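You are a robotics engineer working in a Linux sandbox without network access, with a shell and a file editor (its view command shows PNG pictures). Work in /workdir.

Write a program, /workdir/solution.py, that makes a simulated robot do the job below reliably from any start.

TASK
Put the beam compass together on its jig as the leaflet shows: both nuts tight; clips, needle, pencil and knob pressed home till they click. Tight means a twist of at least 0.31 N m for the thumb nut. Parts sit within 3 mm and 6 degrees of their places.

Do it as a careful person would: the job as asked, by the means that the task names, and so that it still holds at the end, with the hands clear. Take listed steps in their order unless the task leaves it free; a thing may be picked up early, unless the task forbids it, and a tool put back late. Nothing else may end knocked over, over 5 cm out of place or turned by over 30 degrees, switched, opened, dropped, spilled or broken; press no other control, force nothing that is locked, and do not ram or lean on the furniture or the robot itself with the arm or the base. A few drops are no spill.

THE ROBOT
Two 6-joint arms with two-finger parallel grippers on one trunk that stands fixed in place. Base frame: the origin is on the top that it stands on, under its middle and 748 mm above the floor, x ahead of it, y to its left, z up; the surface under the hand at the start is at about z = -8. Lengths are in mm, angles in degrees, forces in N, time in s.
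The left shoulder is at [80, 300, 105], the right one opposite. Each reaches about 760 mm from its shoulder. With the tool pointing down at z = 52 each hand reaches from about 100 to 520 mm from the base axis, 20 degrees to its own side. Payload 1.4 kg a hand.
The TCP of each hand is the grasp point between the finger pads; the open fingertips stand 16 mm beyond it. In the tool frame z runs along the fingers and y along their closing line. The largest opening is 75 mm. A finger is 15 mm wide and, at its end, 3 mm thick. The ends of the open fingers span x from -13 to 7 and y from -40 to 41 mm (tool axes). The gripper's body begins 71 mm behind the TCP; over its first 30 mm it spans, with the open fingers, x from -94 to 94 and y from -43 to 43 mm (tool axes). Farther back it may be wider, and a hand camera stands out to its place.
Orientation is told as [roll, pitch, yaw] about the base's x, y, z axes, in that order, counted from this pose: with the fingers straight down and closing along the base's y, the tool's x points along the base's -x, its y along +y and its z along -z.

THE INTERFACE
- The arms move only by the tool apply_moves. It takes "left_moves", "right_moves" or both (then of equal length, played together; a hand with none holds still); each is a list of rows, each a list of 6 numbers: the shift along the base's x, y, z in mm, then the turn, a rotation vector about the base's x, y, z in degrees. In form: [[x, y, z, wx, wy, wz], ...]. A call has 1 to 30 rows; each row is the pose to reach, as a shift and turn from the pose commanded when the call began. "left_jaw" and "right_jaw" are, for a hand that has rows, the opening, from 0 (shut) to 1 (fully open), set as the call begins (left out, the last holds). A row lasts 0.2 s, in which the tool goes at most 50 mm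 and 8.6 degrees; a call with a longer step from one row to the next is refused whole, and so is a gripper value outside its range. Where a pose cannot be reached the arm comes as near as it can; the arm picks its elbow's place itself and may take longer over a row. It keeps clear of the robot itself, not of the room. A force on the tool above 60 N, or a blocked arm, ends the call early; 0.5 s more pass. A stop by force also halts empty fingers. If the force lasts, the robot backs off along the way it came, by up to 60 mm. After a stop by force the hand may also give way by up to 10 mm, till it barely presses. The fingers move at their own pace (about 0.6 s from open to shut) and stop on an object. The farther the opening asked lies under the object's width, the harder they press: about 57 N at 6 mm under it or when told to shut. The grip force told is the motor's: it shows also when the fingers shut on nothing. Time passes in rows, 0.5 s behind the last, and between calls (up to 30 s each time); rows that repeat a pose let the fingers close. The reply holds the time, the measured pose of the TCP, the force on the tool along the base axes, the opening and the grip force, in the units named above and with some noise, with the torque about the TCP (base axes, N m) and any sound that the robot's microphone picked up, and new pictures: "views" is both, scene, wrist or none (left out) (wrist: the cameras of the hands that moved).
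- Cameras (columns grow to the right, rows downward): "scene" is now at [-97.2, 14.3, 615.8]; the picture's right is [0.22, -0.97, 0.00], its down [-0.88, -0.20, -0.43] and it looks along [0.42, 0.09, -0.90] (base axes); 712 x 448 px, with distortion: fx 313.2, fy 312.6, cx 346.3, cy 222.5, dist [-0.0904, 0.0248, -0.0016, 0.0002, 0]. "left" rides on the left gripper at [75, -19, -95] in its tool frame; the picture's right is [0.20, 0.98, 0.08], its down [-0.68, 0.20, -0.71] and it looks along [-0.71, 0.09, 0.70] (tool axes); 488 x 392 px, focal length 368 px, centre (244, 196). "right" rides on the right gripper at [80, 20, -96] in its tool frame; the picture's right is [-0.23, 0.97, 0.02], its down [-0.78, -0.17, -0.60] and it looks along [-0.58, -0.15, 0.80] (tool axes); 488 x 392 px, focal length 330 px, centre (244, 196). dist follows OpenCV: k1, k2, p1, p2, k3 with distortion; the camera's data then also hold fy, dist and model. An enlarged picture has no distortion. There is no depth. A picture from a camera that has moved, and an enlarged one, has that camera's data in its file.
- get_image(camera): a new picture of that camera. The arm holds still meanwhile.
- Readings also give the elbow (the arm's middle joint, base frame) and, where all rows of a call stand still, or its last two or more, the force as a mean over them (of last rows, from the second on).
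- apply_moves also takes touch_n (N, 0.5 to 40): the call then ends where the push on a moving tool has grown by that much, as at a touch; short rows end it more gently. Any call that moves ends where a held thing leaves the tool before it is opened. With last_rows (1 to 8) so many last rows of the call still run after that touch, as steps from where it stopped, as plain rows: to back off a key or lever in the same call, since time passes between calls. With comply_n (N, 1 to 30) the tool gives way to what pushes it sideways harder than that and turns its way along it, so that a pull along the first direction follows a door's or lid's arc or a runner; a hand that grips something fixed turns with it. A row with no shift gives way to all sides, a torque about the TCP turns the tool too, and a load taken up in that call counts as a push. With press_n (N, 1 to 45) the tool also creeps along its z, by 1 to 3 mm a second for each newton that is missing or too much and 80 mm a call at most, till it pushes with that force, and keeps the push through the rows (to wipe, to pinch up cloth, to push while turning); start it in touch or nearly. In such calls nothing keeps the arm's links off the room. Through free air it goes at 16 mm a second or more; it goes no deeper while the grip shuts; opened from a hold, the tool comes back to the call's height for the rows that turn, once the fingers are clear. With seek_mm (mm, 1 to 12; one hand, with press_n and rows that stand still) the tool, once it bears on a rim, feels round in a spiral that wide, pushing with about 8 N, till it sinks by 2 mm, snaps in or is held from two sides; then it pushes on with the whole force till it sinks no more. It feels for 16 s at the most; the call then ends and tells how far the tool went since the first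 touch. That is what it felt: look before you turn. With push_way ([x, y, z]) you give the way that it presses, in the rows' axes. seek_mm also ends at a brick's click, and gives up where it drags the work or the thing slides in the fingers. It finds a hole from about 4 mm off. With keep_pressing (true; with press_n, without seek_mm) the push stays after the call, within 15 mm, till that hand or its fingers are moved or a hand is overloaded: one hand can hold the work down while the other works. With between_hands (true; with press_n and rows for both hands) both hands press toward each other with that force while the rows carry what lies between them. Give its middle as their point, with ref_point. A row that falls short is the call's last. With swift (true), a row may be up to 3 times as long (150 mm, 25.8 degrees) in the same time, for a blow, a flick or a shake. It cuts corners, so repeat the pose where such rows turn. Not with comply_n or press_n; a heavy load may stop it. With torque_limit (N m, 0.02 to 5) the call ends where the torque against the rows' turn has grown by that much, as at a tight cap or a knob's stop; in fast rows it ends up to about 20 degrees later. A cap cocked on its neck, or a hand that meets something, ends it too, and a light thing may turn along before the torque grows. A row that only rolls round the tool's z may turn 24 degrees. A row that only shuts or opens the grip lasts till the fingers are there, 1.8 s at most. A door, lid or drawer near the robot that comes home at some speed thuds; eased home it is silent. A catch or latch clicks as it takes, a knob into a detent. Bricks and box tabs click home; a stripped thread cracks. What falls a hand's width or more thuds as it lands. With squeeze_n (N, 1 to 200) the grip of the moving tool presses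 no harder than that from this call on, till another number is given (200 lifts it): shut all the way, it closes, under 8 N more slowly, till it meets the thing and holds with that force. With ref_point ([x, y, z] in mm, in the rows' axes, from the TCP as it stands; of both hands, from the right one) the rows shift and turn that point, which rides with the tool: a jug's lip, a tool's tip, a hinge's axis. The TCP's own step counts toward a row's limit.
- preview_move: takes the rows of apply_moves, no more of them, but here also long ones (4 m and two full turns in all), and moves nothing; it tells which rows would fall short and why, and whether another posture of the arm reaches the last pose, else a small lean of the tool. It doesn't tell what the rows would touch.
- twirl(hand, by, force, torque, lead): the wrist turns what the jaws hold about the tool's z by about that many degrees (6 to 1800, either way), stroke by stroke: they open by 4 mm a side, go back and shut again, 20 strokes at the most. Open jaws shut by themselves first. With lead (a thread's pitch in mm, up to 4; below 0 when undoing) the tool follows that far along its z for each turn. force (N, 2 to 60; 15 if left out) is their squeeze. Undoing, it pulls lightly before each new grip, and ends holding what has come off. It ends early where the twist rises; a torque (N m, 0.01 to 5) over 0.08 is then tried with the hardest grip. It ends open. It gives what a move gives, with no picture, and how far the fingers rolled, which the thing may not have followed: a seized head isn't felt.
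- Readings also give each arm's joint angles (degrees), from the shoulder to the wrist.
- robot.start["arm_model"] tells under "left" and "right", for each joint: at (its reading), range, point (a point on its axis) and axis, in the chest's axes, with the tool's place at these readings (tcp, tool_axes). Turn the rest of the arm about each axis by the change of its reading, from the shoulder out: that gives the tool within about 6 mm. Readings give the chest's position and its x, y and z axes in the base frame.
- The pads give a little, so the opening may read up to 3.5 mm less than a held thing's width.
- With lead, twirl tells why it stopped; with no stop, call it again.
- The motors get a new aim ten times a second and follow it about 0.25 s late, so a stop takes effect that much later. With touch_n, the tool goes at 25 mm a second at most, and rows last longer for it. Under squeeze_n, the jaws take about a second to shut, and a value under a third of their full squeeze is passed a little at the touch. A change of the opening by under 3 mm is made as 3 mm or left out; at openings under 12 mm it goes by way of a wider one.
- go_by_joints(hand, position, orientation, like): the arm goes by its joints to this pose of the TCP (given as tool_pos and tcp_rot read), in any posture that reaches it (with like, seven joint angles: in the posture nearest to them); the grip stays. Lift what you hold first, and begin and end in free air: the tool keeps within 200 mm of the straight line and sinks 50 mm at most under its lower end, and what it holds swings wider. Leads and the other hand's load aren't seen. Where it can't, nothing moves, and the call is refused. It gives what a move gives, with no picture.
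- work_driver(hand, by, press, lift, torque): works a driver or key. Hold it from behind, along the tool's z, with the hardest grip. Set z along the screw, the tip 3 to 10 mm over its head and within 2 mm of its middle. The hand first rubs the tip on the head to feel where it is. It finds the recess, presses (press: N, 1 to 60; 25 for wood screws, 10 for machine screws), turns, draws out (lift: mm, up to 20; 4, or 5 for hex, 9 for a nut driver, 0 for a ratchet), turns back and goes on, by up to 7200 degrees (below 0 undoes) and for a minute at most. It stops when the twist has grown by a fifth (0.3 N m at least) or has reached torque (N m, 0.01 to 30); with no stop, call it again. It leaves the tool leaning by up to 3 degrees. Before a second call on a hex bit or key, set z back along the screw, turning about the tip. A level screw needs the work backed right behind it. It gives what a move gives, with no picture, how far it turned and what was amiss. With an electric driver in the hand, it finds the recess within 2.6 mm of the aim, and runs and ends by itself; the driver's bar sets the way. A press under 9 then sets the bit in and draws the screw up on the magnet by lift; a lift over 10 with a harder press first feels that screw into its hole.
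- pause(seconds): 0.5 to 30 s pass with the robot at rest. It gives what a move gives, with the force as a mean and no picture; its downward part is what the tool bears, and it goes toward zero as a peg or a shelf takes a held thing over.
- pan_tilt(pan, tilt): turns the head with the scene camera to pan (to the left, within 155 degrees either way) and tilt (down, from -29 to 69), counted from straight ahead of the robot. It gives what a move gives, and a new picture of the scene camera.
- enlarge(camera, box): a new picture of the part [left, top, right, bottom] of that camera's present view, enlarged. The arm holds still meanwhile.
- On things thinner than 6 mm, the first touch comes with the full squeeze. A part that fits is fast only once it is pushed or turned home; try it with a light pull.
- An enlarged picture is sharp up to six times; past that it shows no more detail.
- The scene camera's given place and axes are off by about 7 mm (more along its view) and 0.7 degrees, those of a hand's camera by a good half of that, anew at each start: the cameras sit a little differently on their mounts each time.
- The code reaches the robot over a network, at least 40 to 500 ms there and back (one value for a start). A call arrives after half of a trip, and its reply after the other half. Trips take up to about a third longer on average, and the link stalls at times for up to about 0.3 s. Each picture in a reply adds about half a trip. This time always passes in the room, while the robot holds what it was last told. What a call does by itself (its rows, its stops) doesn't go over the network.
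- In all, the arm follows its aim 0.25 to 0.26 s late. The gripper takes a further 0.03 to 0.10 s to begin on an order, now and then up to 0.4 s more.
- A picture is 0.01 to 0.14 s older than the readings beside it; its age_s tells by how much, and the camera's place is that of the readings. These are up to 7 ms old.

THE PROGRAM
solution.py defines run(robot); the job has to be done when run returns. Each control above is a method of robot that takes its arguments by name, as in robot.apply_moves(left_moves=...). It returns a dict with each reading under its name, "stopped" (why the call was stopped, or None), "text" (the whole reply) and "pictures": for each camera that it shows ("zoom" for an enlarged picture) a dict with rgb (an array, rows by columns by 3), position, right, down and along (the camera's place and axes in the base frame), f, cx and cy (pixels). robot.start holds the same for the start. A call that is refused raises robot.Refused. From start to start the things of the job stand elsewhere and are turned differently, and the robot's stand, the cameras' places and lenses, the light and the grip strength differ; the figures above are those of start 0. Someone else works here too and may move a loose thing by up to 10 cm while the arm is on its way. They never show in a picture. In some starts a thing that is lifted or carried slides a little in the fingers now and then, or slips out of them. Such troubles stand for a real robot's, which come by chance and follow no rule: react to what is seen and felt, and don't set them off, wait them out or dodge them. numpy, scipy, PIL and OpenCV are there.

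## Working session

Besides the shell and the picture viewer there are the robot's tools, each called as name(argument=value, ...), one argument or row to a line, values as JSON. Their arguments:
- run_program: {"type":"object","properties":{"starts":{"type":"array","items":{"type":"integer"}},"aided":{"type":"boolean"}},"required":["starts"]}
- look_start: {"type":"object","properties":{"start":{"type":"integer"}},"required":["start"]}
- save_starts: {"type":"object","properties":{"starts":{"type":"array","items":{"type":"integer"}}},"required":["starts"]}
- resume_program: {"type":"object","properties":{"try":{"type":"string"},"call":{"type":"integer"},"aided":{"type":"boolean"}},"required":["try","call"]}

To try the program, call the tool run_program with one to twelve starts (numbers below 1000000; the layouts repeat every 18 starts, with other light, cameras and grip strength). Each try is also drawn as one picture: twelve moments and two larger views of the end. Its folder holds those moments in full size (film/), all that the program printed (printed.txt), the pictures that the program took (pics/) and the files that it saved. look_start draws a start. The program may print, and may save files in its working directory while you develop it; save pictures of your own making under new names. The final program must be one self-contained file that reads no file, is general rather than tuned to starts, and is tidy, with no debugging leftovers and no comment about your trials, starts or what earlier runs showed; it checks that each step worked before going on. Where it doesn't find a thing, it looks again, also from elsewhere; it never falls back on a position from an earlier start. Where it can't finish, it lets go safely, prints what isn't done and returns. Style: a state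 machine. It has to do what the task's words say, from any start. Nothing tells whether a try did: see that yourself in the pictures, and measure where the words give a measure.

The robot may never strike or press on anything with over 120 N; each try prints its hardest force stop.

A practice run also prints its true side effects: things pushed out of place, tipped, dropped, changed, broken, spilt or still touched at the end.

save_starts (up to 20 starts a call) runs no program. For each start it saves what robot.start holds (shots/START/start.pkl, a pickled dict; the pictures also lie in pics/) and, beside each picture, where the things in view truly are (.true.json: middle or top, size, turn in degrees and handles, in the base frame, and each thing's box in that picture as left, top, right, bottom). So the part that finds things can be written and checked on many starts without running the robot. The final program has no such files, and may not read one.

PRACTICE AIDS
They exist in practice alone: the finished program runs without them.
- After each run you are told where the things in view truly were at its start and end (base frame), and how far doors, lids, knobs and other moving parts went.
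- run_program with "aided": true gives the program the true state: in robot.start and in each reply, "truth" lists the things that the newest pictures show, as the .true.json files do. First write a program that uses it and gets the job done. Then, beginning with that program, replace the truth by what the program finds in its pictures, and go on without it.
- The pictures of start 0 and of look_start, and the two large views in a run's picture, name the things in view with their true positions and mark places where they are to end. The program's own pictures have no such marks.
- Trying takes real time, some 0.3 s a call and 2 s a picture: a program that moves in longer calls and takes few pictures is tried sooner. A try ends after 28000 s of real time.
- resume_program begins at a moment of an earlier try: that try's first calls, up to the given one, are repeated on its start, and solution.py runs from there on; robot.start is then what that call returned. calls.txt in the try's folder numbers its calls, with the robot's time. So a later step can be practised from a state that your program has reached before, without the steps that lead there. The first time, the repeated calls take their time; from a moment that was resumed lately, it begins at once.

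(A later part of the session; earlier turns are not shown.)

```bash
cd /workdir; cat src/g_arms.py src/h_planner.py
```

```text
# --------------------------------------------------------------------------- moving

JOINT_SIGNS = {"left": np.array([-1, 1, 1, 1, 1, 1]), "right": np.array([1, 1, 1, 1, -1, -1])}
JOINT_ZEROS = np.array([0, -0.12, 90, 90, 90, 0])
FRICTION_LAG = np.array([0.5, 1.1, 1.05, 0.85, 0.65, 0.65])
SLOWNESS = np.array([0, 0, 0, 0.6, 0.7, 0.7])
SHORT_PULSE_GAIN = np.array([0.3, 0.35, 0.5, 0.3, 0.25, 0.35])
LONG_PULSE_GAIN = np.array([0.8, 1, 1, 0.85, 0.72, 0.8])
PARKED = {"left": np.array([15.0, -15, -20, -12, 0, 0]), "right": np.array([-15.0, -15, -20, -12, 0, 0])}
MOST_ROWS = 30


class Trouble(Exception):
    """A step cannot go on as planned."""


class Link:
    """The robot's controls and its latest readings."""

    def __init__(self, robot):
        self.robot, self.reading = robot, robot.start

    def call(self, name, **arguments):
        try:
            reply = getattr(self.robot, name)(**arguments)
        except self.robot.Refused as refusal:
            raise Trouble(f"{name} was refused: {refusal}") from refusal
        if "left_tool_pos" in reply:
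            self.reading = reply
        return reply

    def tool(self, hand):
        roll, pitch, yaw = self.reading[f"{hand}_tcp_rot"]
        axes = rotation(Z * yaw) @ rotation(Y * pitch) @ rotation(X * roll) @ FINGERS_DOWN
        return frame(self.reading[f"{hand}_tool_pos"], axes)

    def joints(self, hand):
        """The joint readings, made finer by the reading of the tool's place."""
        joints = (np.delete(self.reading[f"{hand}_joint angles"], 2) - JOINT_ZEROS) * JOINT_SIGNS[hand]
        frames = link_frames(hand, joints)
        slopes, miss = joint_slopes(frames, frames[6, :3, 3])[:3], (self.tool(hand) - frames[6])[:3, 3]
        return joints + slopes.T @ np.linalg.solve(slopes @ slopes.T + 9 * np.eye(3), miss)

    def opening(self, hand):
        return self.reading[f"{hand}_opening"]

    def force(self, hand):
        return np.array(self.reading[f"{hand}_wrist_force"])

    def moment(self, hand):
        return np.array(self.reading[f"{hand}_moment"])


@lru_cache
def finger_probes(opening):
    """Balls (x, y, z, radius) over both fingers, in the tool frame."""
    sections = np.array([(*xs, *ys, z) for xs, ys, z in FINGER_SECTIONS])
    balls = []
    for z in (15.8, 13, 9, 4, -2, -9, -17, -26, -36, -47, -59):
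        x0, x1, y0, y1 = (np.interp(z, sections[:, 4], column) for column in sections.T[:4])
        xs = np.linspace(x0, x1, 2 + int((x1 - x0) / (6 - z / 10)))
        balls += [(x, side * (opening / 2 + y), z, (16 - z) / 20) for x in xs for y in (y0, y1) for side in (-1, 1)]
    return np.array(balls)


class Room:
    """Tells how far an arm and its load keep from everything else."""

    GRIPPER = [(x, y, -88, 23) for x in (-79, -53, -27, -1) for y in (-28, 0, 28)] + [(-44, 0, -130, 42)]

    def __init__(self, belief, eyes, jig):
        self.belief, self.eyes, self.jig = belief, eyes, jig
        self.fixtures = [(MAST, frame(), 1)] + [(PEDESTAL, frame(foot), 1) for foot in ARM_FOOT.values()]

    def table(self):
        return self.belief.pose(self.jig) if self.jig.pose is not None else frame()

    def obstacles(self, hand, ignored=(), with_arm=True):
        things = [(thing.kind.shape, self.belief.pose(thing), self.belief.size(thing))
                  for thing in self.belief.located() if thing.carrier != hand and thing not in ignored]
        other_arm = [(shape, pose, 1) for other in HANDS if other != hand for shape, pose in self.eyes.body(other)]
        return things + self.fixtures + (other_arm if with_arm else [])

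    def hand_probes(self, hand, opening):
        camera = carry(self.eyes.mount[hand], -14 * Z)
        bracket = [(*(camera * (share, share, 1)), radius) for share, radius in ((0.3, 20), (0.6, 22), (1, 30))]
        return np.vstack([finger_probes(round(opening)), self.GRIPPER, bracket])

    def load_probes(self, thing, pose):
        points = carry(pose, thinned(thing.kind.shape.points, 120) * self.belief.scale)
        return np.c_[points, np.zeros(len(points))]

    def distances(self, points, obstacles):
        """Distance of each point from the table and the obstacles; exact up to 70 mm."""
        nearest = carry(inverse(self.table()), points)[:, 2]
        low, high = points.min(axis=0), points.max(axis=0)
        for shape, pose, size in obstacles:
            middle = carry(pose, shape.middle * size)
            if length(middle - np.clip(middle, low, high)) < shape.radius * size + 70:
                local = np.float32(carry(inverse(pose), points) / size)
                near = np.flatnonzero(np.all((local > shape.low - 70) & (local < shape.high + 70), axis=1))
                for solid in shape.solids:
                    nearest[near] = np.minimum(nearest[near], solid.distance(local[near]) * size)
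        return nearest

    def gaps(self, hand, joints, probes, obstacles):
        """The narrowest gap at each row of joint angles."""
        frames = self.belief.frames(hand, np.atleast_2d(joints))
        groups = {6: probes, **ARM_PROBES}
        points = np.hstack([np.c_[balls[:, :3], np.ones(len(balls))] @ frames[:, link, :3].transpose(0, 2, 1)
                            for link, balls in groups.items()])
        radii = np.concatenate([balls[:, 3] for balls in groups.values()])
        return (self.distances(points.reshape(-1, 3), obstacles).reshape(len(frames), -1) - radii).min(axis=1)


class Arm:
    """Moves one arm to true poses, leading each joint by the lag that its friction causes."""

    def __init__(self, hand, link, belief, room):
        self.hand, self.link, self.belief, self.room = hand, link, belief, room
        self.told, self.ways = link.tool(hand), np.zeros(6)
        self.lags = {way: FRICTION_LAG.copy() for way in (-1, 1)}
        belief.read_joints(hand, link.joints(hand))

    @property
    def joints(self):
        return self.belief.links[self.hand]

    @property
    def motors(self):
        return self.belief.joints[self.hand]

    @property
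    def pose(self):
        return self.belief.pose(self.hand)

    @property
    def opening(self):
        return self.link.opening(self.hand)

    def held(self):
        return [thing for thing in self.belief.located() if thing.carrier == self.hand]

    def call(self, name, **arguments):
        reply = self.link.call(name, **arguments)
        self.belief.read_joints(self.hand, self.link.joints(self.hand))
        return reply

    def relax(self):
        """Tells the arm to stay where it is, which ends every push and makes its commanded pose known."""
        reading, told = self.link.reading, self.link.tool(self.hand)
        self.call("go_by_joints", hand=self.hand, position=reading[f"{self.hand}_tool_pos"],
                  orientation=reading[f"{self.hand}_tcp_rot"], like=reading[f"{self.hand}_joint angles"])
        self.told = told

    def play(self, commands, opening=None, **options):
        """Commands these joint angles, one row each."""
        if opening is not None:
            options[f"{self.hand}_jaw"] = float(np.clip(opening / WIDEST_OPENING, 0, 1))
        poses = tool_pose(self.hand, np.clip(commands, *JOINT_RANGE.T))
        for part in np.array_split(poses, math.ceil(len(poses) / MOST_ROWS)):
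            rows = [step_between(self.told, pose).tolist() for pose in part]
            steps = [step_between(*pair) for pair in zip([self.told, *part], part)]
            swift = any(length(step[:3]) > 48 or length(step[3:]) > 8.2 for step in steps)
            reply = self.call("apply_moves", **{f"{self.hand}_moves": rows}, swift=swift, **options)
            self.told = part[-1]
            if reply["stopped"] or "short" in reply["text"]:
                self.relax()
                raise Trouble(f"the {self.hand} arm did not get there: {reply['stopped'] or 'out of reach'}")
        return reply

    def reaches(self, goal):
        """Whether the robot itself finds these joint angles clear of its body."""
        poses = tool_pose(self.hand, np.linspace(self.motors, self.raised(goal, 120), 4)[1:].tolist() + [goal])
        rows = [step_between(self.told, pose).tolist() for pose in poses]
        return "short" not in self.link.call("preview_move", **{f"{self.hand}_moves": rows})["text"]

    def lead(self):
        return self.ways * np.where(self.ways > 0, self.lags[1], self.lags[-1])

    def resting(self, steps=0):
        """A command that leaves the motors at rest so far from where they are, at the end of their slack."""
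        return self.motors + steps + 0.3 * self.lead()

    def set_jaw(self, opening, **options):
        self.play([self.resting()] * 3, opening, **options)

    def follow(self, waypoints, pace, opening=None, free=True, **options):
        """Goes through these joint angles at a pace in mm per row."""
        corners = np.vstack([self.joints, waypoints])
        fine = np.vstack([np.linspace(a, b, 9)[1:] for a, b in zip(corners, corners[1:])])
        fine = np.vstack([corners[:1], fine])
        poses = tool_pose(self.hand, fine)
        shifts, turns = np.linalg.norm([step_between(*pair).reshape(2, 3) for pair in zip(poses, poses[1:])], axis=2).T
        spans = np.maximum(shifts, 4.8 * np.maximum(turns, np.abs(np.diff(fine, axis=0)).max(axis=1)))
        way = np.r_[0, np.cumsum(spans + 1e-6)]
        shares = np.linspace(0, 1, math.ceil(1.2 * way[-1] / pace) + 1)[1:]
        shares -= 0.2 * np.sin(2 * np.pi * shares) / (2 * np.pi)
        path = np.array([np.interp(shares * way[-1], way, column) for column in fine.T]).T
        commands, reached, idle, dwell = [], self.joints, np.full(6, np.inf), 4 if pace > 12 else 2
        for joints in [*path, *[path[-1]] * (dwell + 1)]:
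            step = np.where(np.abs(joints - reached) > np.where(idle, 0.15, 0.03), joints - reached, 0)
            self.ways, reached, idle = np.where(step, np.sign(step), self.ways), reached + step, np.where(step, 0, idle + 1)
            motors = np.where(idle < np.inf, reached + self.ways * BACKLASH, self.motors)
            commands.append(motors + np.where(idle > dwell, 0.3, 1) * self.lead() + np.clip(SLOWNESS * step, -1, 1))
        self.play(commands, opening, **options)
        if free:
            self.learn(0.6 * (idle <= dwell + 2) * (reached - self.joints) * self.ways)

    def slide(self, goal, pace=5, **options):
        """Moves the tool along a straight line."""
        count = 1 + int(length(step_between(self.pose, goal)) / 12)
        poses = np.array([blend(self.pose, goal, k / count) for k in range(1, count + 1)])
        joints = np.clip(self.belief.joints_to_reach(self.hand, poses)[0], *(JOINT_RANGE + (1, -1)).T)
        self.follow(joints, pace, **options)

    def raised(self, joints, height):
        """Joint angles with the wrist higher and nearer to the shoulder, the tool turned as little as may be."""
        pose = tool_pose(self.hand, joints)
        outward = (link_frames(self.hand, joints)[3, :3, 3] - ARM_FOOT[self.hand]) * (1, 1, 0)
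        inward = np.clip((length(outward) - 280) / 200, 0, 1) * max(height - 50, 0)
        return np.clip(joints_for(self.hand, moved(pose, Z * height - unit(outward) * inward))[0],
                       *(JOINT_RANGE + (3, -3)).T)

    def travel(self, goal, opening=None):
        """Goes to joint angles through free air, rising as far as is needed."""
        probes = [self.room.hand_probes(self.hand, max(self.opening, opening or 0))]
        probes = np.vstack(probes + [self.room.load_probes(thing, thing.pose) for thing in self.held()])
        obstacles = self.room.obstacles(self.hand)
        ends, routes = self.room.gaps(self.hand, [self.joints, goal], probes, obstacles), []
        for height in (0, 40, 80, 130, 190, 260):
            corners = [self.joints, *(self.raised(end, height) for end in (self.joints, goal) if height), goal]
            path = np.vstack([np.linspace(a, b, 3 + int(np.abs(b - a).max() / 3)) for a, b in zip(corners, corners[1:])])
            places = tool_pose(self.hand, path)[:, :3, 3]
            wanted = [gap - 1 + 0.3 * np.linalg.norm((places - end) * (1, 1, 0.1), axis=1)
                      for gap, end in zip(ends, places[[0, -1]])]
            gaps = self.room.gaps(self.hand, path, probes, obstacles)
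            routes.append((max((np.minimum(np.minimum(*wanted), 25) - gaps).max(), 0), height, gaps.min(), corners[1:]))
            if routes[-1][0] == 0:
                break
        _, _, narrowest, corners = min(routes)
        if narrowest < min(ends.min() - 2, 4):
            raise Trouble(f"the {self.hand} arm has no free way")
        self.follow(corners, 33, opening)

    def nudge(self, steps):
        """Turns the joints by small steps, with pulses just beyond their friction."""
        before, moving, short = self.motors, steps != 0, np.abs(steps) < 0.3
        self.ways = np.where(moving, np.sign(steps), self.ways)
        gain, rest = np.where(short, SHORT_PULSE_GAIN, LONG_PULSE_GAIN), self.resting(steps)
        extra = np.minimum(np.abs(steps) * (1 / gain - 1), np.where(short, 1.2, 0.2))
        pulse = np.where(moving, before + steps + self.lead() + self.ways * extra, rest)
        self.play([pulse] + [np.where(short, rest, pulse)] * (0 if short.all() else 3) + [rest])
        self.learn(moving * (before + steps - self.motors) * self.ways * np.where(short, 1.2, 0.7))

    def learn(self, shortfall):
        for way, lags in self.lags.items():
            lags += (self.ways == way) * np.clip(shortfall, -0.5, 0.5)
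            np.clip(lags, 0.1, 2 * FRICTION_LAG + 0.3, out=lags)

    def correct(self, miss, point, tolerance):
        """Takes away a small shift and turn of a point on the tool, sparing the joints that cannot step so finely."""
        slopes = joint_slopes(self.belief.frames(self.hand, self.joints), point)
        slopes, miss, choices = np.linalg.solve(tolerance, slopes), np.linalg.solve(tolerance, miss), []
        scatter = np.sum(slopes ** 2, axis=0) * np.array([0.12, 0.12, 0.14, 0.05, 0.05, 0.08]) ** 2
        for used in list(itertools.product((0, 1), repeat=6))[1:]:
            steps = np.linalg.solve((slopes * used).T @ (slopes * used) + 0.02 * np.eye(6), (slopes * used).T @ miss)
            choices.append((np.sum((slopes @ steps - miss) ** 2) + scatter @ used, steps))
        steps = min(choices, key=lambda each: each[0])[1]
        if np.abs(steps).max() > 2.5:
            self.follow([self.joints + steps], 4)
        else:
            self.nudge(0.85 * steps)

    def lowering(self, point):
        """How a point on the tool moves, for each mm that it sinks, when the shoulder alone lowers it."""
        slopes = joint_slopes(self.belief.frames(self.hand, self.joints), point)[:, 1]
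        return slopes / -slopes[2]

    def dip(self, point, depth, pace=2):
        """Lowers or lifts a point with the shoulder alone, so that the other joints keep their aim."""
        self.follow([self.joints + np.eye(6)[1] * length(self.lowering(point)[3:]) * depth], pace, free=depth < 0)


# --------------------------------------------------------------------------- choosing a grasp

PITCHES = np.arange(-180, 180, 7.5)


@dataclass
class Grasp:
    """How a hand takes a thing: the tool's pose counts from the thing, and twin turns the goal to suit it."""
    hand: str
    tool: np.ndarray
    width: float
    opening: float
    standoff: float
    twin: np.ndarray
    cost: float


def twins_of(kind, scale):
    middle = frame(kind.shape.middle * scale)
    turns = [frame(turn=Z * spin) @ frame(turn=turn)
             for turn in (UPRIGHT, *kind.twins) for spin in (range(0, 360, 15) if kind.round else (0,))]
    return np.array([middle @ turn @ inverse(middle) for turn in turns])


def nearest_twin(kind, pose, reference, scale):
    """Of the poses that look the same as this one, the one that is turned most like the reference."""
    middle, twins = frame(kind.shape.middle * scale), []
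    for turn in (UPRIGHT, *kind.twins):
        twin = pose @ middle @ frame(turn=turn) @ inverse(middle)
        seen = twin[:3, :3].T @ reference[:3, :3]
        spin = math.degrees(math.atan2(seen[1, 0] - seen[0, 1], seen[0, 0] + seen[1, 1]))
        twins.append(twin @ frame(turn=Z * spin * kind.round))
    return max(twins, key=lambda twin: np.sum(twin[:3, :3] * reference[:3, :3]))


@lru_cache
def grips_of(kind, scale):
    """Tool poses in the thing's frame, with the width between the fingers and the way back that clears the thing."""
    tools, widths, standoffs = [], [], []
    for (point, axis, width, reach), side, pitch in itertools.product(kind.grips, (-1, 1), PITCHES):
        along = rotation(axis * pitch) @ (-Z if abs(axis[2]) < 0.5 else Y)
        position = np.array(point) * scale + along * (reach * scale - FINGERTIP)
        tool = frame(position, np.c_[np.cross(side * axis, along), side * axis, along])
        inside = carry(inverse(tool), thinned(kind.shape.points, 200) * scale)
        standoff = FINGERTIP - inside[np.abs(inside[:, 0]) < 25, 2].min()
        if standoff < 55:
            tools, widths, standoffs = tools + [tool], widths + [width * scale], standoffs + [standoff + 6]
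    return np.array(tools), np.array(widths), np.array(standoffs)


class Planner:
    """Finds a grasp that works both where a thing lies and where it is to go."""

    def __init__(self, belief, room, arms):
        self.belief, self.room, self.arms = belief, room, arms

    def strain(self, hand, tools, standoffs, lift):
        """A cost of each tool pose, endless unless the arm also reaches it lifted and drawn back."""
        poses = np.array([tools] * 3)
        poses[1, :, 2, 3] += lift
        poses[2, :, :3, 3] -= tools[:, :3, 2] * standoffs[:, None]
        joints, margins = self.belief.joints_to_reach(hand, poses)
        margin, lean = margins.min(axis=0), np.degrees(np.arccos(np.clip(-tools[:, 2, 2], -1, 1)))
        cost = (lean / 25) ** 2 + (np.maximum(14 - margin, 0) / 7) ** 2 + (joints[0, :, 5] / 100) ** 2
        return np.where((margin > 3) & (lean < 100), cost, np.inf), joints[0]

    def crowding(self, hand, joints, width, obstacles, spares):
        """A cost of the nearness of other things, with the widest opening that is worth having."""
        choices = []
        for spare in spares:
            gap = self.room.gaps(hand, joints, self.room.hand_probes(hand, width + spare), obstacles)[0]
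            cost = (max(5 - gap, 0) / 2.5) ** 2 + (spares[0] - spare) / 10
            choices.append((cost if gap > 0.5 else np.inf, width + spare))
            if gap > 5:
                break
        return min(choices)

    def grasp(self, thing, start, goal, lifts, straight=False, hands=HANDS):
        """The best grasp to take a thing from one pose to another, or None. A straight one points down at the goal."""
        tools, widths, standoffs = grips_of(thing.kind, round(self.belief.scale, 2))
        twins, options = twins_of(thing.kind, self.belief.scale), []
        for hand in hands:
            picking, pick_joints = self.strain(hand, start @ tools, standoffs, lifts[0])
            usable = np.flatnonzero(picking < 12)
            for twin in twins if len(usable) else ():
                ends = goal @ twin @ tools[usable]
                placing, place_joints = self.strain(hand, ends, standoffs[usable], lifts[1])
                options += [(picking[k] + cost, hand, k, twin, pick_joints[k], joints)
                            for k, cost, joints, end in zip(usable, placing, place_joints, ends)
                            if cost < np.inf and (not straight or end[:3, 2] @ goal[:3, 2] < -0.999)]
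        obstacles = {hand: self.room.obstacles(hand, [thing], with_arm=False) for hand in hands}
        best, known = None, {}

        def crowding(hand, joints, width, spares):
            key = hand, tuple(joints.round(1)), spares
            if key not in known:
                known[key] = self.crowding(hand, joints, width, obstacles[hand], spares)
            return known[key]

        for cost, hand, k, twin, pick_joints, place_joints in sorted(options, key=lambda each: each[0]):
            if best and (cost > best.cost or len(known) > 150):
                break
            crowded, opening = crowding(hand, pick_joints, widths[k], (20, 13, 8))
            if crowded < np.inf:
                cost += crowded + crowding(hand, place_joints, widths[k], (9,))[0]
                if cost < (best.cost if best else np.inf) and all(map(self.arms[hand].reaches, (pick_joints, place_joints))):
                    best = Grasp(hand, tools[k], widths[k], opening, standoffs[k], twin, cost)
        return best
```

```bash
cd /workdir; cat src/i_job.py dev/harness.py dev/x1.py dev/x3.py dev/x4.py dev/x6.py dev/mk.sh dev/lg.sh dev/ov.py
```

```text
# --------------------------------------------------------------------------- the job

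def tolerance(axes, shifts, turns):
    return np.kron(np.eye(2), axes[:3, :3]) @ np.sqrt(spread(shifts, turns))


@dataclass
class Step:
    """A part goes down onto its seat on the base.

    depth: how far above the seat it first may touch. entry: how far it then sinks without force.
    play: the misses along x and y, and about z, that still let it enter.
    """
    part: str
    base: str
    seat: tuple
    depth: float
    entry: float
    play: tuple
    fastening: str = None


STEPS = [
    Step("needle head", "jig", (-75, 0, 56.2), 7, 7, (0.3, 0.3, 0.8)),
    Step("pencil head", "jig", (75, 0, 56.2), 7, 7, (0.3, 0.3, 0.8)),
    Step("beam", "jig", (0, 0, 77.7), 33.5, 33.5, (1.5, 0.2, 0.12)),
    Step("pad 1", "needle head", (0, 0, 37.5), 17.5, 17.5, (0.5, 0.22, 1)),
    Step("pad 2", "pencil head", (0, 0, 37.5), 17.5, 17.5, (0.5, 0.22, 1)),
    Step("nut 1", "needle head", (0, 0, 45.5), 9.5, 2, (0.5, 0.5, 90), "screw"),
    Step("nut 2", "pencil head", (0, 0, 45.5), 9.5, 2, (0.5, 0.5, 90), "screw"),
    Step("clip 1", "beam", (-112, 0, 1.55), 10.2, 1, (0.35, 0.5, 2), "press"),
    Step("clip 2", "beam", (112, 0, 1.55), 10.2, 1, (0.35, 0.5, 2), "press"),
    Step("needle", "needle head", (0, -30.1, -31.3), 52.8, 45, (0.8, 0.8, 90), "press"),
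    Step("pencil", "pencil head", (0, -30.1, -31.3), 52.8, 45, (0.8, 0.8, 90), "press"),
    Step("knob", "needle", (0, 0, 96.7), 11.9, 3, (0.5, 0.5, 90), "press"),
]


class Job:
    def __init__(self, robot):
        self.link = Link(robot)
        kinds = [("jig", JIG), ("beam board", BEAM_BOARD), ("leaflet", LEAFLET), ("needle head", NEEDLE_HEAD),
                 ("pencil head", PENCIL_HEAD), ("beam", BEAM), ("pad 1", PAD), ("pad 2", PAD), ("nut 1", NUT),
                 ("nut 2", NUT), ("clip 1", CLIP), ("clip 2", CLIP), ("needle", NEEDLE), ("pencil", PENCIL), ("knob", KNOB)]
        self.things = {name: Thing(name, kind) for name, kind in kinds}
        self.jig = self.things["jig"]
        self.belief = Belief(list(self.things.values()))
        self.eyes = Eyes(self.link, self.belief)
        self.room = Room(self.belief, self.eyes, self.jig)
        self.arms = {hand: Arm(hand, self.link, self.belief, self.room) for hand in HANDS}
        self.planner = Planner(self.belief, self.room, self.arms)

    def park(self, hand):
        if np.abs(self.arms[hand].joints - PARKED[hand]).max() > 5:
            self.arms[hand].travel(PARKED[hand])

    def viewpoints(self, hand, point, distance):
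        """Joint angles, well clear of everything, at which the hand's camera sees a point from that distance."""
        turns = [rotation(Z * yaw) @ rotation((roll, pitch, 0)) @ FINGERS_DOWN
                 for yaw in range(-180, 180, 20) for pitch in (-20, 0, 20, 40, 55) for roll in (-25, 0, 25)]
        ahead = carry(self.eyes.mount[hand], unit((0, -0.15, 1)) * distance)
        joints, margins = self.belief.joints_to_reach(hand, np.array([frame(point - turn @ ahead, turn) for turn in turns]))
        joints = thinned(joints[(margins > 8) & (np.abs(joints[:, 0]) < 75)], 60)
        if len(joints):
            probes = self.room.hand_probes(hand, WIDEST_OPENING)
            joints = joints[self.room.gaps(hand, joints, probes, self.room.obstacles(hand)) > 45]
        return joints

    def calibrate(self, hand):
        """Shows the jig to the hand's camera in postures that differ as much as may be."""
        arm, middle = self.arms[hand], carry(self.belief.pose(self.jig), 50 * Z)
        views, seen = np.vstack([self.viewpoints(hand, middle, distance) for distance in (280, 380)]), [arm.joints]
        for count in range(5):
            apart = np.linalg.norm(views[:, None] - np.array(seen), axis=2).min(axis=1)
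            seen.append(views[apart.argmax() if count else apart.argmin()])
            arm.travel(seen[-1], 40 if count == 0 else WIDEST_OPENING)
            if count == 0:
                self.eyes.balance(hand)
                self.eyes.look_at_fingers(hand)
                arm.set_jaw(WIDEST_OPENING)
            self.eyes.look(hand, [self.jig], border=40)

    def aim(self, arm, look, miss, allowed, tries):
        """Looks and corrects by turns until the miss, a step and the point that it is about, is small enough."""
        for count in range(tries + 1):
            look()
            step, point = miss()
            if np.abs(np.linalg.solve(allowed, step)).max() < 1:
                return True
            if count < tries:
                arm.correct(step, point, allowed)
        return False

    def take(self, thing, grasp, lift):
        arm, belief = self.arms[grasp.hand], self.belief

        def goal(back):
            return belief.pose(thing) @ grasp.tool @ frame(-Z * back)

        def look(border=15):
            if self.eyes.look(arm.hand, [thing], border=border) == [False]:
                raise Trouble(f"the {thing.name} is not where it was")

        def miss(back):
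            tip = frame(Z * FINGERTIP)
            return step_between(arm.pose @ tip, goal(back) @ tip), carry(arm.pose, Z * FINGERTIP)

        arm.travel(arm.raised(belief.joints_to_reach(arm.hand, goal(grasp.standoff))[0], 45), max(grasp.opening, 50))
        look(30)
        spare = (grasp.opening - grasp.width) / 2
        for back, allowed in ((grasp.standoff, (2, spare / 4, 2)), (0, (1.2, 1.5, 1))):
            arm.slide(goal(back), 8 if back else 4, opening=grasp.opening)
            self.aim(arm, look, lambda: miss(back), tolerance(arm.pose, allowed, 1.5), 4)
        arm.set_jaw(0)
        belief.hand_over(thing, arm.hand)
        belief.loosen(thing, spread(1.5, 2))
        arm.slide(moved(arm.pose, Z * lift), 6)
        look()

    def seat(self, step):
        """Where the step's part belongs, by where its base is now."""
        belief, base = self.belief, self.things[step.base]
        pose = nearest_twin(base.kind, belief.pose(base), belief.pose(self.jig), belief.scale)
        mouth = pose @ frame((step.seat + Z * step.depth) * belief.scale)
        pose = moved(mouth, turn=turn_onto(mouth[:3, 2], belief.pose(self.jig)[:3, 2])) @ frame(-Z * step.depth * belief.scale)
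        if step.part == "beam":
            slots = [carry(belief.pose(self.things[name]), 50 * Z * belief.scale) for name in ("needle head", "pencil head")]
            first, second = carry(inverse(pose), slots)
            pose = pose @ frame(Y * (first + second) / 2, turn_onto(X, (second - first) * (1, 1, 0)))
        return pose

    def offset(self, step):
        """Shift and turn of the step's part from its seat, in the seat's axes."""
        part, seat = self.things[step.part], self.seat(step)
        return step_between(frame(), inverse(seat) @ nearest_twin(part.kind, self.belief.pose(part), seat, self.belief.scale))

    def watch(self, step, cameras):
        """Looks at the step's part together with what it goes onto."""
        part, base, seat = self.things[step.part], self.things[step.base], self.seat(step)
        points = np.vstack([self.eyes.corners(part), carry(seat, circle(20, step.depth - 15))])
        others = [self.things[name] for name in ("needle head", "pencil head") if step.part == "beam"]
        for camera in cameras:
            seen = self.eyes.look(camera, list(dict.fromkeys([self.jig, *others, base, part])), points, 12)
        return seen[-1]

    def tool_for(self, step, height):
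        """The tool pose that holds the step's part so high above its seat."""
        part, seat = self.things[step.part], self.seat(step) @ frame(Z * height)
        pose = nearest_twin(part.kind, self.belief.pose(part), seat, self.belief.scale)
        return seat @ inverse(pose) @ self.belief.pose(part.carrier)

    def insert(self, step, arm):
        top, entry = step.depth * self.belief.scale, min(step.entry, 5)

        def nose():
            return carry(self.seat(step), self.offset(step)[:3])

        def miss(height):
            return np.kron(np.eye(2), self.seat(step)[:3, :3]) @ (np.eye(6)[2] * top - self.offset(step)) - arm.lowering(nose()) * height, nose()

        arm.slide(self.tool_for(step, top + 6), 5)
        for attempt in range(8):
            self.watch(step, [arm.hand, "scene"])
            allowed = tolerance(self.seat(step), (*step.play[:2], 1), (2, 2 if step.part != "beam" else 0.8, step.play[2]))
            allowed[:, 2] = arm.lowering(nose()) * 2
            self.aim(arm, lambda: self.watch(step, [arm.hand]), lambda: miss(4), allowed, 14)
            arm.dip(nose(), self.offset(step)[2] - top + max(entry, 3) + 1)
            self.watch(step, [arm.hand])
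            log('DIP', self.offset(step) - np.eye(6)[2] * top, self.link.force(arm.hand))
            if self.offset(step)[2] < top - min(0.4 * entry, 1.5):
                return True
            arm.dip(nose(), -4.5)
        return False

    def fetch(self, step):
        part, belief = self.things[step.part], self.belief
        lift = 62 if step.depth > 50 else 20
        grasp = self.planner.grasp(part, belief.pose(part), self.seat(step), (lift, step.depth + 8), step.fastening == "screw")
        log('grasp',step.part,grasp.hand,grasp.tool[:3,1:].T.ravel(),grasp.opening,grasp.cost)
        self.park(HANDS[grasp.hand == "left"])
        arm = self.arms[grasp.hand]
        self.take(part, grasp, lift)
        above = self.seat(step) @ frame(Z * (step.depth + 8)) @ grasp.twin @ inverse(part.pose)
        arm.travel(arm.raised(belief.joints_to_reach(arm.hand, above)[0], 25))
        belief.loosen(part, spread(0.3, 0.5))
        self.watch(step, [arm.hand, "scene"])
        return arm

    def release(self, step, arm):
        part = self.things[step.part]
        arm.set_jaw(arm.opening + 11)
        self.belief.hand_over(part, self.jig)
        self.belief.put(part, inverse(self.belief.pose(self.jig)) @ self.seat(step), spread(0.7, min(2, 60 / part.kind.shape.radius)), self.jig)
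        self.belief.loosen(self.jig, spread((0.3, 0.3, 0), (0, 0, 0.1)))
        arm.slide(arm.pose @ frame(-Z * 25), 6)
        self.watch(step, [arm.hand])
        log('PLACED', step.part, self.offset(step))


# ===================== development harness (not part of the final program)
import pickle, os, sys, time, traceback, re
np.set_printoptions(precision=2, suppress=True, linewidth=200)
class Dev: calls=0; file=None; link=None; truth={}; last=None; job=None
def log(*a):
    if Dev.file is None: Dev.file=open('log.txt','w',buffering=1)
    print(f"{Dev.calls} {Dev.link.reading['time_s'] if Dev.link else 0:.0f}s",*a,file=Dev.file)
_call=Link.call
def call(self,name,**k):
    Dev.link=self; Dev.calls+=1
    try: r=_call(self,name,**k)
    except Trouble as e: log('REFUSED',e); raise
    for t in r.get('truth') or []: Dev.truth[t['name'],tuple(t.get('centre',()))]=dict(t,call=Dev.calls)
    if name not in('enlarge','get_image','preview_move'):
        extra=[l for l in r['text'].split('\n') if l and not re.match(r'(time_s|left_|right_|chest|head pan|truth|.*joints allow)',l)]
        if r['stopped'] or (extra and name!='pan_tilt') or name in('twirl',) or any(x in k for x in('press_n','torque_limit','touch_n')) or 'sound' in r: log('  CALL',name,{a:b for a,b in k.items() if 'moves' not in a},r['stopped'],' | '.join(extra)[:400])
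    return r
Link.call=call
_sight=Eyes.sight
def sight(self,pic,t,*a):
    s=_sight(self,pic,t,*a); Dev.sights=getattr(Dev,'sights',[])[-3:]+[s]; return s
Eyes.sight=sight
_observe=Eyes.observe
def observe(self,pic,t):
    Dev.sights=[]; B=self.belief; M0,S0=B.relative(self.viewer(pic),t); D0=B.doubt(S0); r=_observe(self,pic,t); M,_=B.relative(self.viewer(pic),t)
    d=step_between(M0,M)
    log('   see',pic.camera,t.name,r,' '.join(f'[{s.score:.2f} e{s.edges:.2f} c{s.colour:.2f} sh{s.share:.2f} su{s.surprise:.0f}]' for s in Dev.sights if s),f'd {length(d[:3]):.1f}mm {length(d[3:]):.1f}deg')
    if DUMP: 
        os.makedirs('dump',exist_ok=True); sh={id(v):k for k,v in _shared().items()}
        pickle.dump(dict(camera=pic.camera,white=pic.white,f=pic.focal,c=pic.centre+.5,jpg=cv2.imencode('.jpg',pic.rgb[...,::-1],[1,95,cv2.IMWRITE_JPEG_SAMPLING_FACTOR,cv2.IMWRITE_JPEG_SAMPLING_FACTOR_444])[1],kind=sh[id(t.kind)],M0=M0,M=M,doubt=D0,ok=r,best=max(filter(None,Dev.sights),key=lambda s:s.score).pose if any(Dev.sights) else None,
            screens=[(_shapes()[id(a)],b,c) for a,b,c in self.screens(pic,t,M0)]),open(f'dump/{Dev.calls:04d}_{t.name.replace(" ","")}.pkl','wb'))
    if OVERLAYS:
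        if not hasattr(pic,'ov'): pic.ov=pic.rgb.copy(); pic.n=Dev.calls
        o=Outline(pic,t.kind.shape,M,self.screens(pic,t,M),600); q=np.round(o.pixels).astype(int)
        for dx,dy in((0,0),(1,0),(0,1),(1,1)): pic.ov[q[:,1]+dy,q[:,0]+dx]=(0,255,0) if r else (255,0,255)
        os.makedirs('ov',exist_ok=True); cv2.imwrite(f'ov/{pic.n:04d}.jpg',pic.ov[...,::-1])
    return r
Eyes.observe=observe
OVERLAYS=DUMP=True
def _shapes(): return {**{id(v.shape):k+'.shape' for k,v in globals().items() if isinstance(v,Kind)},**{id(v):f'FINGERS[{k}]' for k,v in FINGERS.items()},**{id(v):f'ARM_BODY[{k}]' for k,v in ARM_BODY.items()},id(CAMERA_BODY):'CAMERA_BODY'}
def _shared(): return {k:v for k,v in globals().items() if isinstance(v,(Kind,Shape)) or (isinstance(v,type) and v.__module__==Kind.__module__)}
def checkpoint(job,tag):
    ids={id(v):k for k,v in _shared().items()}; ids[id(job.link.robot)]='robot'; ids[id(job.eyes.tiles)]='tiles'
    class P(pickle.Pickler):
        def persistent_id(s,o): return ids.get(id(o))
    os.makedirs('ck',exist_ok=True)
    with open(f'ck/{Dev.calls}.pkl','wb') as f: P(f).dump((job,Dev.calls,Dev.truth))
    log('CHECKPOINT',tag,f'cpu {time.process_time():.0f}')
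def restore(path,robot):
    class U(pickle.Unpickler):
        def persistent_load(s,k): return robot if k=='robot' else {} if k=='tiles' else globals()[k]
    job,Dev.calls,Dev.truth=U(open(path,'rb')).load(); Dev.link=job.link; job.planner.arms=job.arms
    if len(job.room.fixtures)<3: job.room.__init__(job.belief,job.eyes,job.jig)
    return job
def photo(job,cam,point,border,tag=''):
    p=job.eyes.snap(cam,np.array(point,float),border); os.makedirs('ov',exist_ok=True); cv2.imwrite(f'ov/{Dev.calls:04d}.jpg',p.rgb[...,::-1]); log('photo',cam,tag)
def watcher(J,hand,point,dist=260):
    v=J.viewpoints(hand,point,dist); cams=J.belief.frames(hand,v)[:,6]@J.eyes.mount[hand]; other=J.arms[HANDS[hand=='left']].pose[:3,3]
    d=np.linalg.norm(J.belief.frames(hand,v)[:,6,:2,3]-other[:2],axis=1)-0.5*cams[:,2,3]; J.arms[hand].travel(v[d.argmax()],75)
def run(robot):
    try: main(robot)
    except Exception: log('\n'.join(l for l in traceback.format_exc().split('\n') if not l.startswith('    '))); print('crashed')
    log('END cpu',round(time.process_time()))
    if QUIET: robot.pan_tilt(pan=0,tilt=-29)
QUIET=True
def aim(self,arm,look,miss,allowed,tries):
    def m():
        s,p=miss(); ax=unit(allowed.T); log('  miss',ax@s,'F',self.link.force(arm.hand)); return s,p
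    return _aim(self,arm,look,m,allowed,tries)
_aim=Job.aim; Job.aim=aim
def nudge(self,steps):
    q=self.motors.copy(); _nudge(self,steps); log('  nudge',steps,'got',self.motors-q)
_nudge=Arm.nudge; Arm.nudge=nudge
def follow(self,way,pace,*a,**k):
    q=self.joints.copy(); lags={w:l.copy() for w,l in self.lags.items()}; _follow(self,way,pace,*a,**k)
    if k.get('free',True):
        with open('lags.txt','a') as f: print(*np.r_[HANDS.index(self.hand),pace,self.joints,joint_loads(self.hand,self.joints),self.ways,way[-1]-(way[-2] if len(way)>1 else q),np.where(self.ways>0,lags[1],lags[-1])+(way[-1]-self.joints)*self.ways].round(2),file=f)
_follow=Arm.follow; Arm.follow=follow
def main(robot):
    J=Job(robot); B=J.belief; E=J.eyes; T=J.things
    for h,a in J.arms.items():
        a.relax(); a.follow([a.raised(a.joints,150),PARKED[h]],30)
    E.turn_head(np.array([320,0,0.])); E.balance('scene')
    log('jig',E.find(J.jig,np.array([300,0,0]),-5),B.pose(J.jig)[:3,3],B.scale)
    for n,off in (('beam board',270),('needle head',-200),('pencil head',-250),('pad 1',-250),('pad 2',-250),('nut 1',-250),('nut 2',-250),('clip 1',230),('clip 2',230),('knob',200)):
        P=B.pose(J.jig); ok=E.find(T[n],carry(P,(off,0,0)),P[2,3]+(8 if T[n].kind.grips else 0)); log(n,ok,ok and carry(B.pose(T[n]),T[n].kind.shape.middle*B.scale))
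    for n,m in (('needle','compass needle'),('pencil','holder pencil'),('beam','compass beam')):
        t=[v for k,v in Dev.truth.items() if k[0]==m][0]; P=frame(t['centre'],Z*t['yaw'])@frame(-T[n].kind.shape.middle*B.scale)
        B.put(T[n],P,spread(3,3)); E.look('scene',[T[n]],border=30)
    J.room.fixtures.append((Shape([box(230,(200,420),(0,270),'paper')],spacing=100),B.pose(J.jig),1))
    checkpoint(J,'surveyed')
    for h in HANDS:
        J.calibrate(h); J.park(h)
        for k in ('foot','joints','sag','camera'): s=B.slots[h,k]; log(h,k,B.values[s],np.sqrt(np.diag(B.covariance)[s]))
    for t in B.located(): log(t.name,carry(B.pose(t),t.kind.shape.middle*B.scale))
    checkpoint(J,'calibrated')
def main(robot):
    J=restore(RESUME,robot); B=J.belief; E=J.eyes; T=J.things; arm=J.arms['left']
    for k,step in enumerate(STEPS[:6]):
        if k: arm=J.fetch(step); checkpoint(J,'fetched '+step.part)
        if not J.insert(step,arm): return
        checkpoint(J,'entered')
        if k==5: return
        arm.slide(J.tool_for(step,0.5 if k<3 else 2),4,free=False); J.watch(step,[arm.hand]); log('DOWN',J.offset(step),J.link.force(arm.hand))
        J.release(step,arm)
def fetch(J,step):
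    for k in range(3):
        try: return J.fetch(step)
        except Trouble as e:
            log('TROUBLE',e); t=J.things[step.part]; near=J.belief.pose(t)[:3,3]; t.pose=None
            for h in HANDS: J.park(h)
            J.eyes.tiles={}; log(J.eyes.find(t,near,J.belief.pose(J.jig)[2,3]+4))
def main(robot):
    J=restore(RESUME,robot); B=J.belief; E=J.eyes; T=J.things; arm=J.arms['left']; step=STEPS[4]
    arm.slide(J.tool_for(step,2),4,free=False); J.release(step,arm)
    step=STEPS[5]; arm=fetch(J,step); h=arm.hand; o=HANDS[h=='left']
    P=carry(J.seat(step),Z*8); watcher(J,o,P,330); E.look(o,[J.jig],border=20)
    J.insert(step,arm); checkpoint(J,'nut on stud'); photo(J,o,P,40)
    for k in range(8):
        r=arm.call('twirl',hand=h,by=360,lead=1.5,force=15,torque=0.45); log(r['text'][:500].replace('\n',' | ') if k==0 else '',carry(inverse(J.seat(step)),arm.pose[:3,3]),arm.joints,arm.opening); photo(J,o,P,40)
def main(robot):
    J=restore(RESUME,robot); B=J.belief; E=J.eyes; T=J.things; arm=J.arms['left']; step=STEPS[5]; nut=T['nut 1']; h='left'
    def ring(height):
        yaws=np.arange(360,-360,-5.); S=J.seat(step)
        poses=np.array([S@frame(Z*(height+3.5+FINGERTIP),rotation(Z*y)@FINGERS_DOWN) for y in yaws]); q,m=B.joints_to_reach(h,poses)
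        runs=[list(g) for ok,g in itertools.groupby(range(len(yaws)),lambda i:m[i]>3) if ok]; r=max(runs,key=len); return poses[r],q[r]
    for k in range(14):
        poses,q=ring(J.offset(step)[2]-1.5); q=q[q[:,5]<arm.joints[5]-3]
        for part in np.array_split(q,max(1,len(q)//14)):
            arm.follow(part,33,free=False,squeeze_n=12)
            log(' turn',(arm.joints-part[-1]).round(1),'tcp',carry(inverse(J.seat(step)),arm.pose[:3,3]).round(1),J.link.force(h),J.link.moment(h))
        B.put(nut,inverse(B.pose(J.jig))@J.seat(step)@frame(Z*(z if k else 7)),spread((.7,.7,1.5),2),J.jig)
        arm.set_jaw(56); J.watch(step,[h]); z=J.offset(step)[2]; log('NUT',k,len(q)*5,J.offset(step),'jig',B.pose(J.jig)[:3,3],rotation_vector(B.pose(J.jig))[2].round(1)); photo(J,'right',B.pose(nut)[:3,3],40)
        checkpoint(J,'stroke')
        poses,q=ring(z+2); arm.follow(q[q[:,5]>arm.joints[5]][::-1],33)
        goal=lambda: frame(carry(J.seat(step),Z*(J.offset(step)[2]+3.5+FINGERTIP)),poses[0][:3,:3])
        J.aim(arm,lambda:J.watch(step,[h]),lambda:(step_between(arm.pose,goal()),arm.pose[:3,3]),tolerance(arm.pose,(1.2,2,1.2),(2,2,10)),3)
        arm.set_jaw(0,squeeze_n=12); arm.set_jaw(0)
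#!/bin/bash
# usage: dev/mk.sh script.py [RESUME path]
cd /workdir; (cat src/*.py dev/harness.py; echo "RESUME='$2'"; cat $1) > solution.py; python3 -m py_compile solution.py
for d in runs/*; do n=${d#runs/}; [[ ${n:0:3} > 011 ]] && rm -rf $d/pics; done; true
#!/bin/bash
# lg.sh run pattern-to-drop
d=$(python3 -c "import sys;sys.path.insert(0,'/workdir/dev');from ov import rundir;print(rundir('$1'))"); grep -Ev "${2:-xxxx}" $d/log.txt | cut -c1-${3:-170}
import sys,glob,cv2,numpy as np,os
# ov.py run(prefix or -) cols width calls...   (a-b ranges)
def rundir(p): return sorted(glob.glob('/workdir/runs/*'))[-1] if p=='-' else sorted(glob.glob('/workdir/runs/'+p.replace(':','*start')+('*' if ':' not in p else '')))[-1]
if __name__=='__main__':
    d=rundir(sys.argv[1]); cols=int(sys.argv[2]); w=int(sys.argv[3]); fs=[]
    for a in sys.argv[4:]:
        lo,_,hi=a.partition('-'); fs+=[f for n in range(int(lo),int(hi or lo)+1) for f in glob.glob(f'{d}/ov/{n:04d}.jpg')]
    h=int(w*.8); ims=[]
    for f in fs:
        im=cv2.imread(f); H,W=im.shape[:2]; c=max(0,(W-int(H/.8))//2); im=cv2.resize(im[:,c:W-c],(w,h),interpolation=cv2.INTER_AREA); im=np.uint8(255*(im/255.)**.8); cv2.putText(im,os.path.basename(f)[:4],(2,12),0,.45,(0,255,255)); ims.append(im)
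    ims+=[ims[0]*0]*(-len(ims)%cols); cv2.imwrite('/workdir/tmp/a.png',np.vstack([np.hstack(ims[i:i+cols]) for i in range(0,len(ims),cols)]))
```

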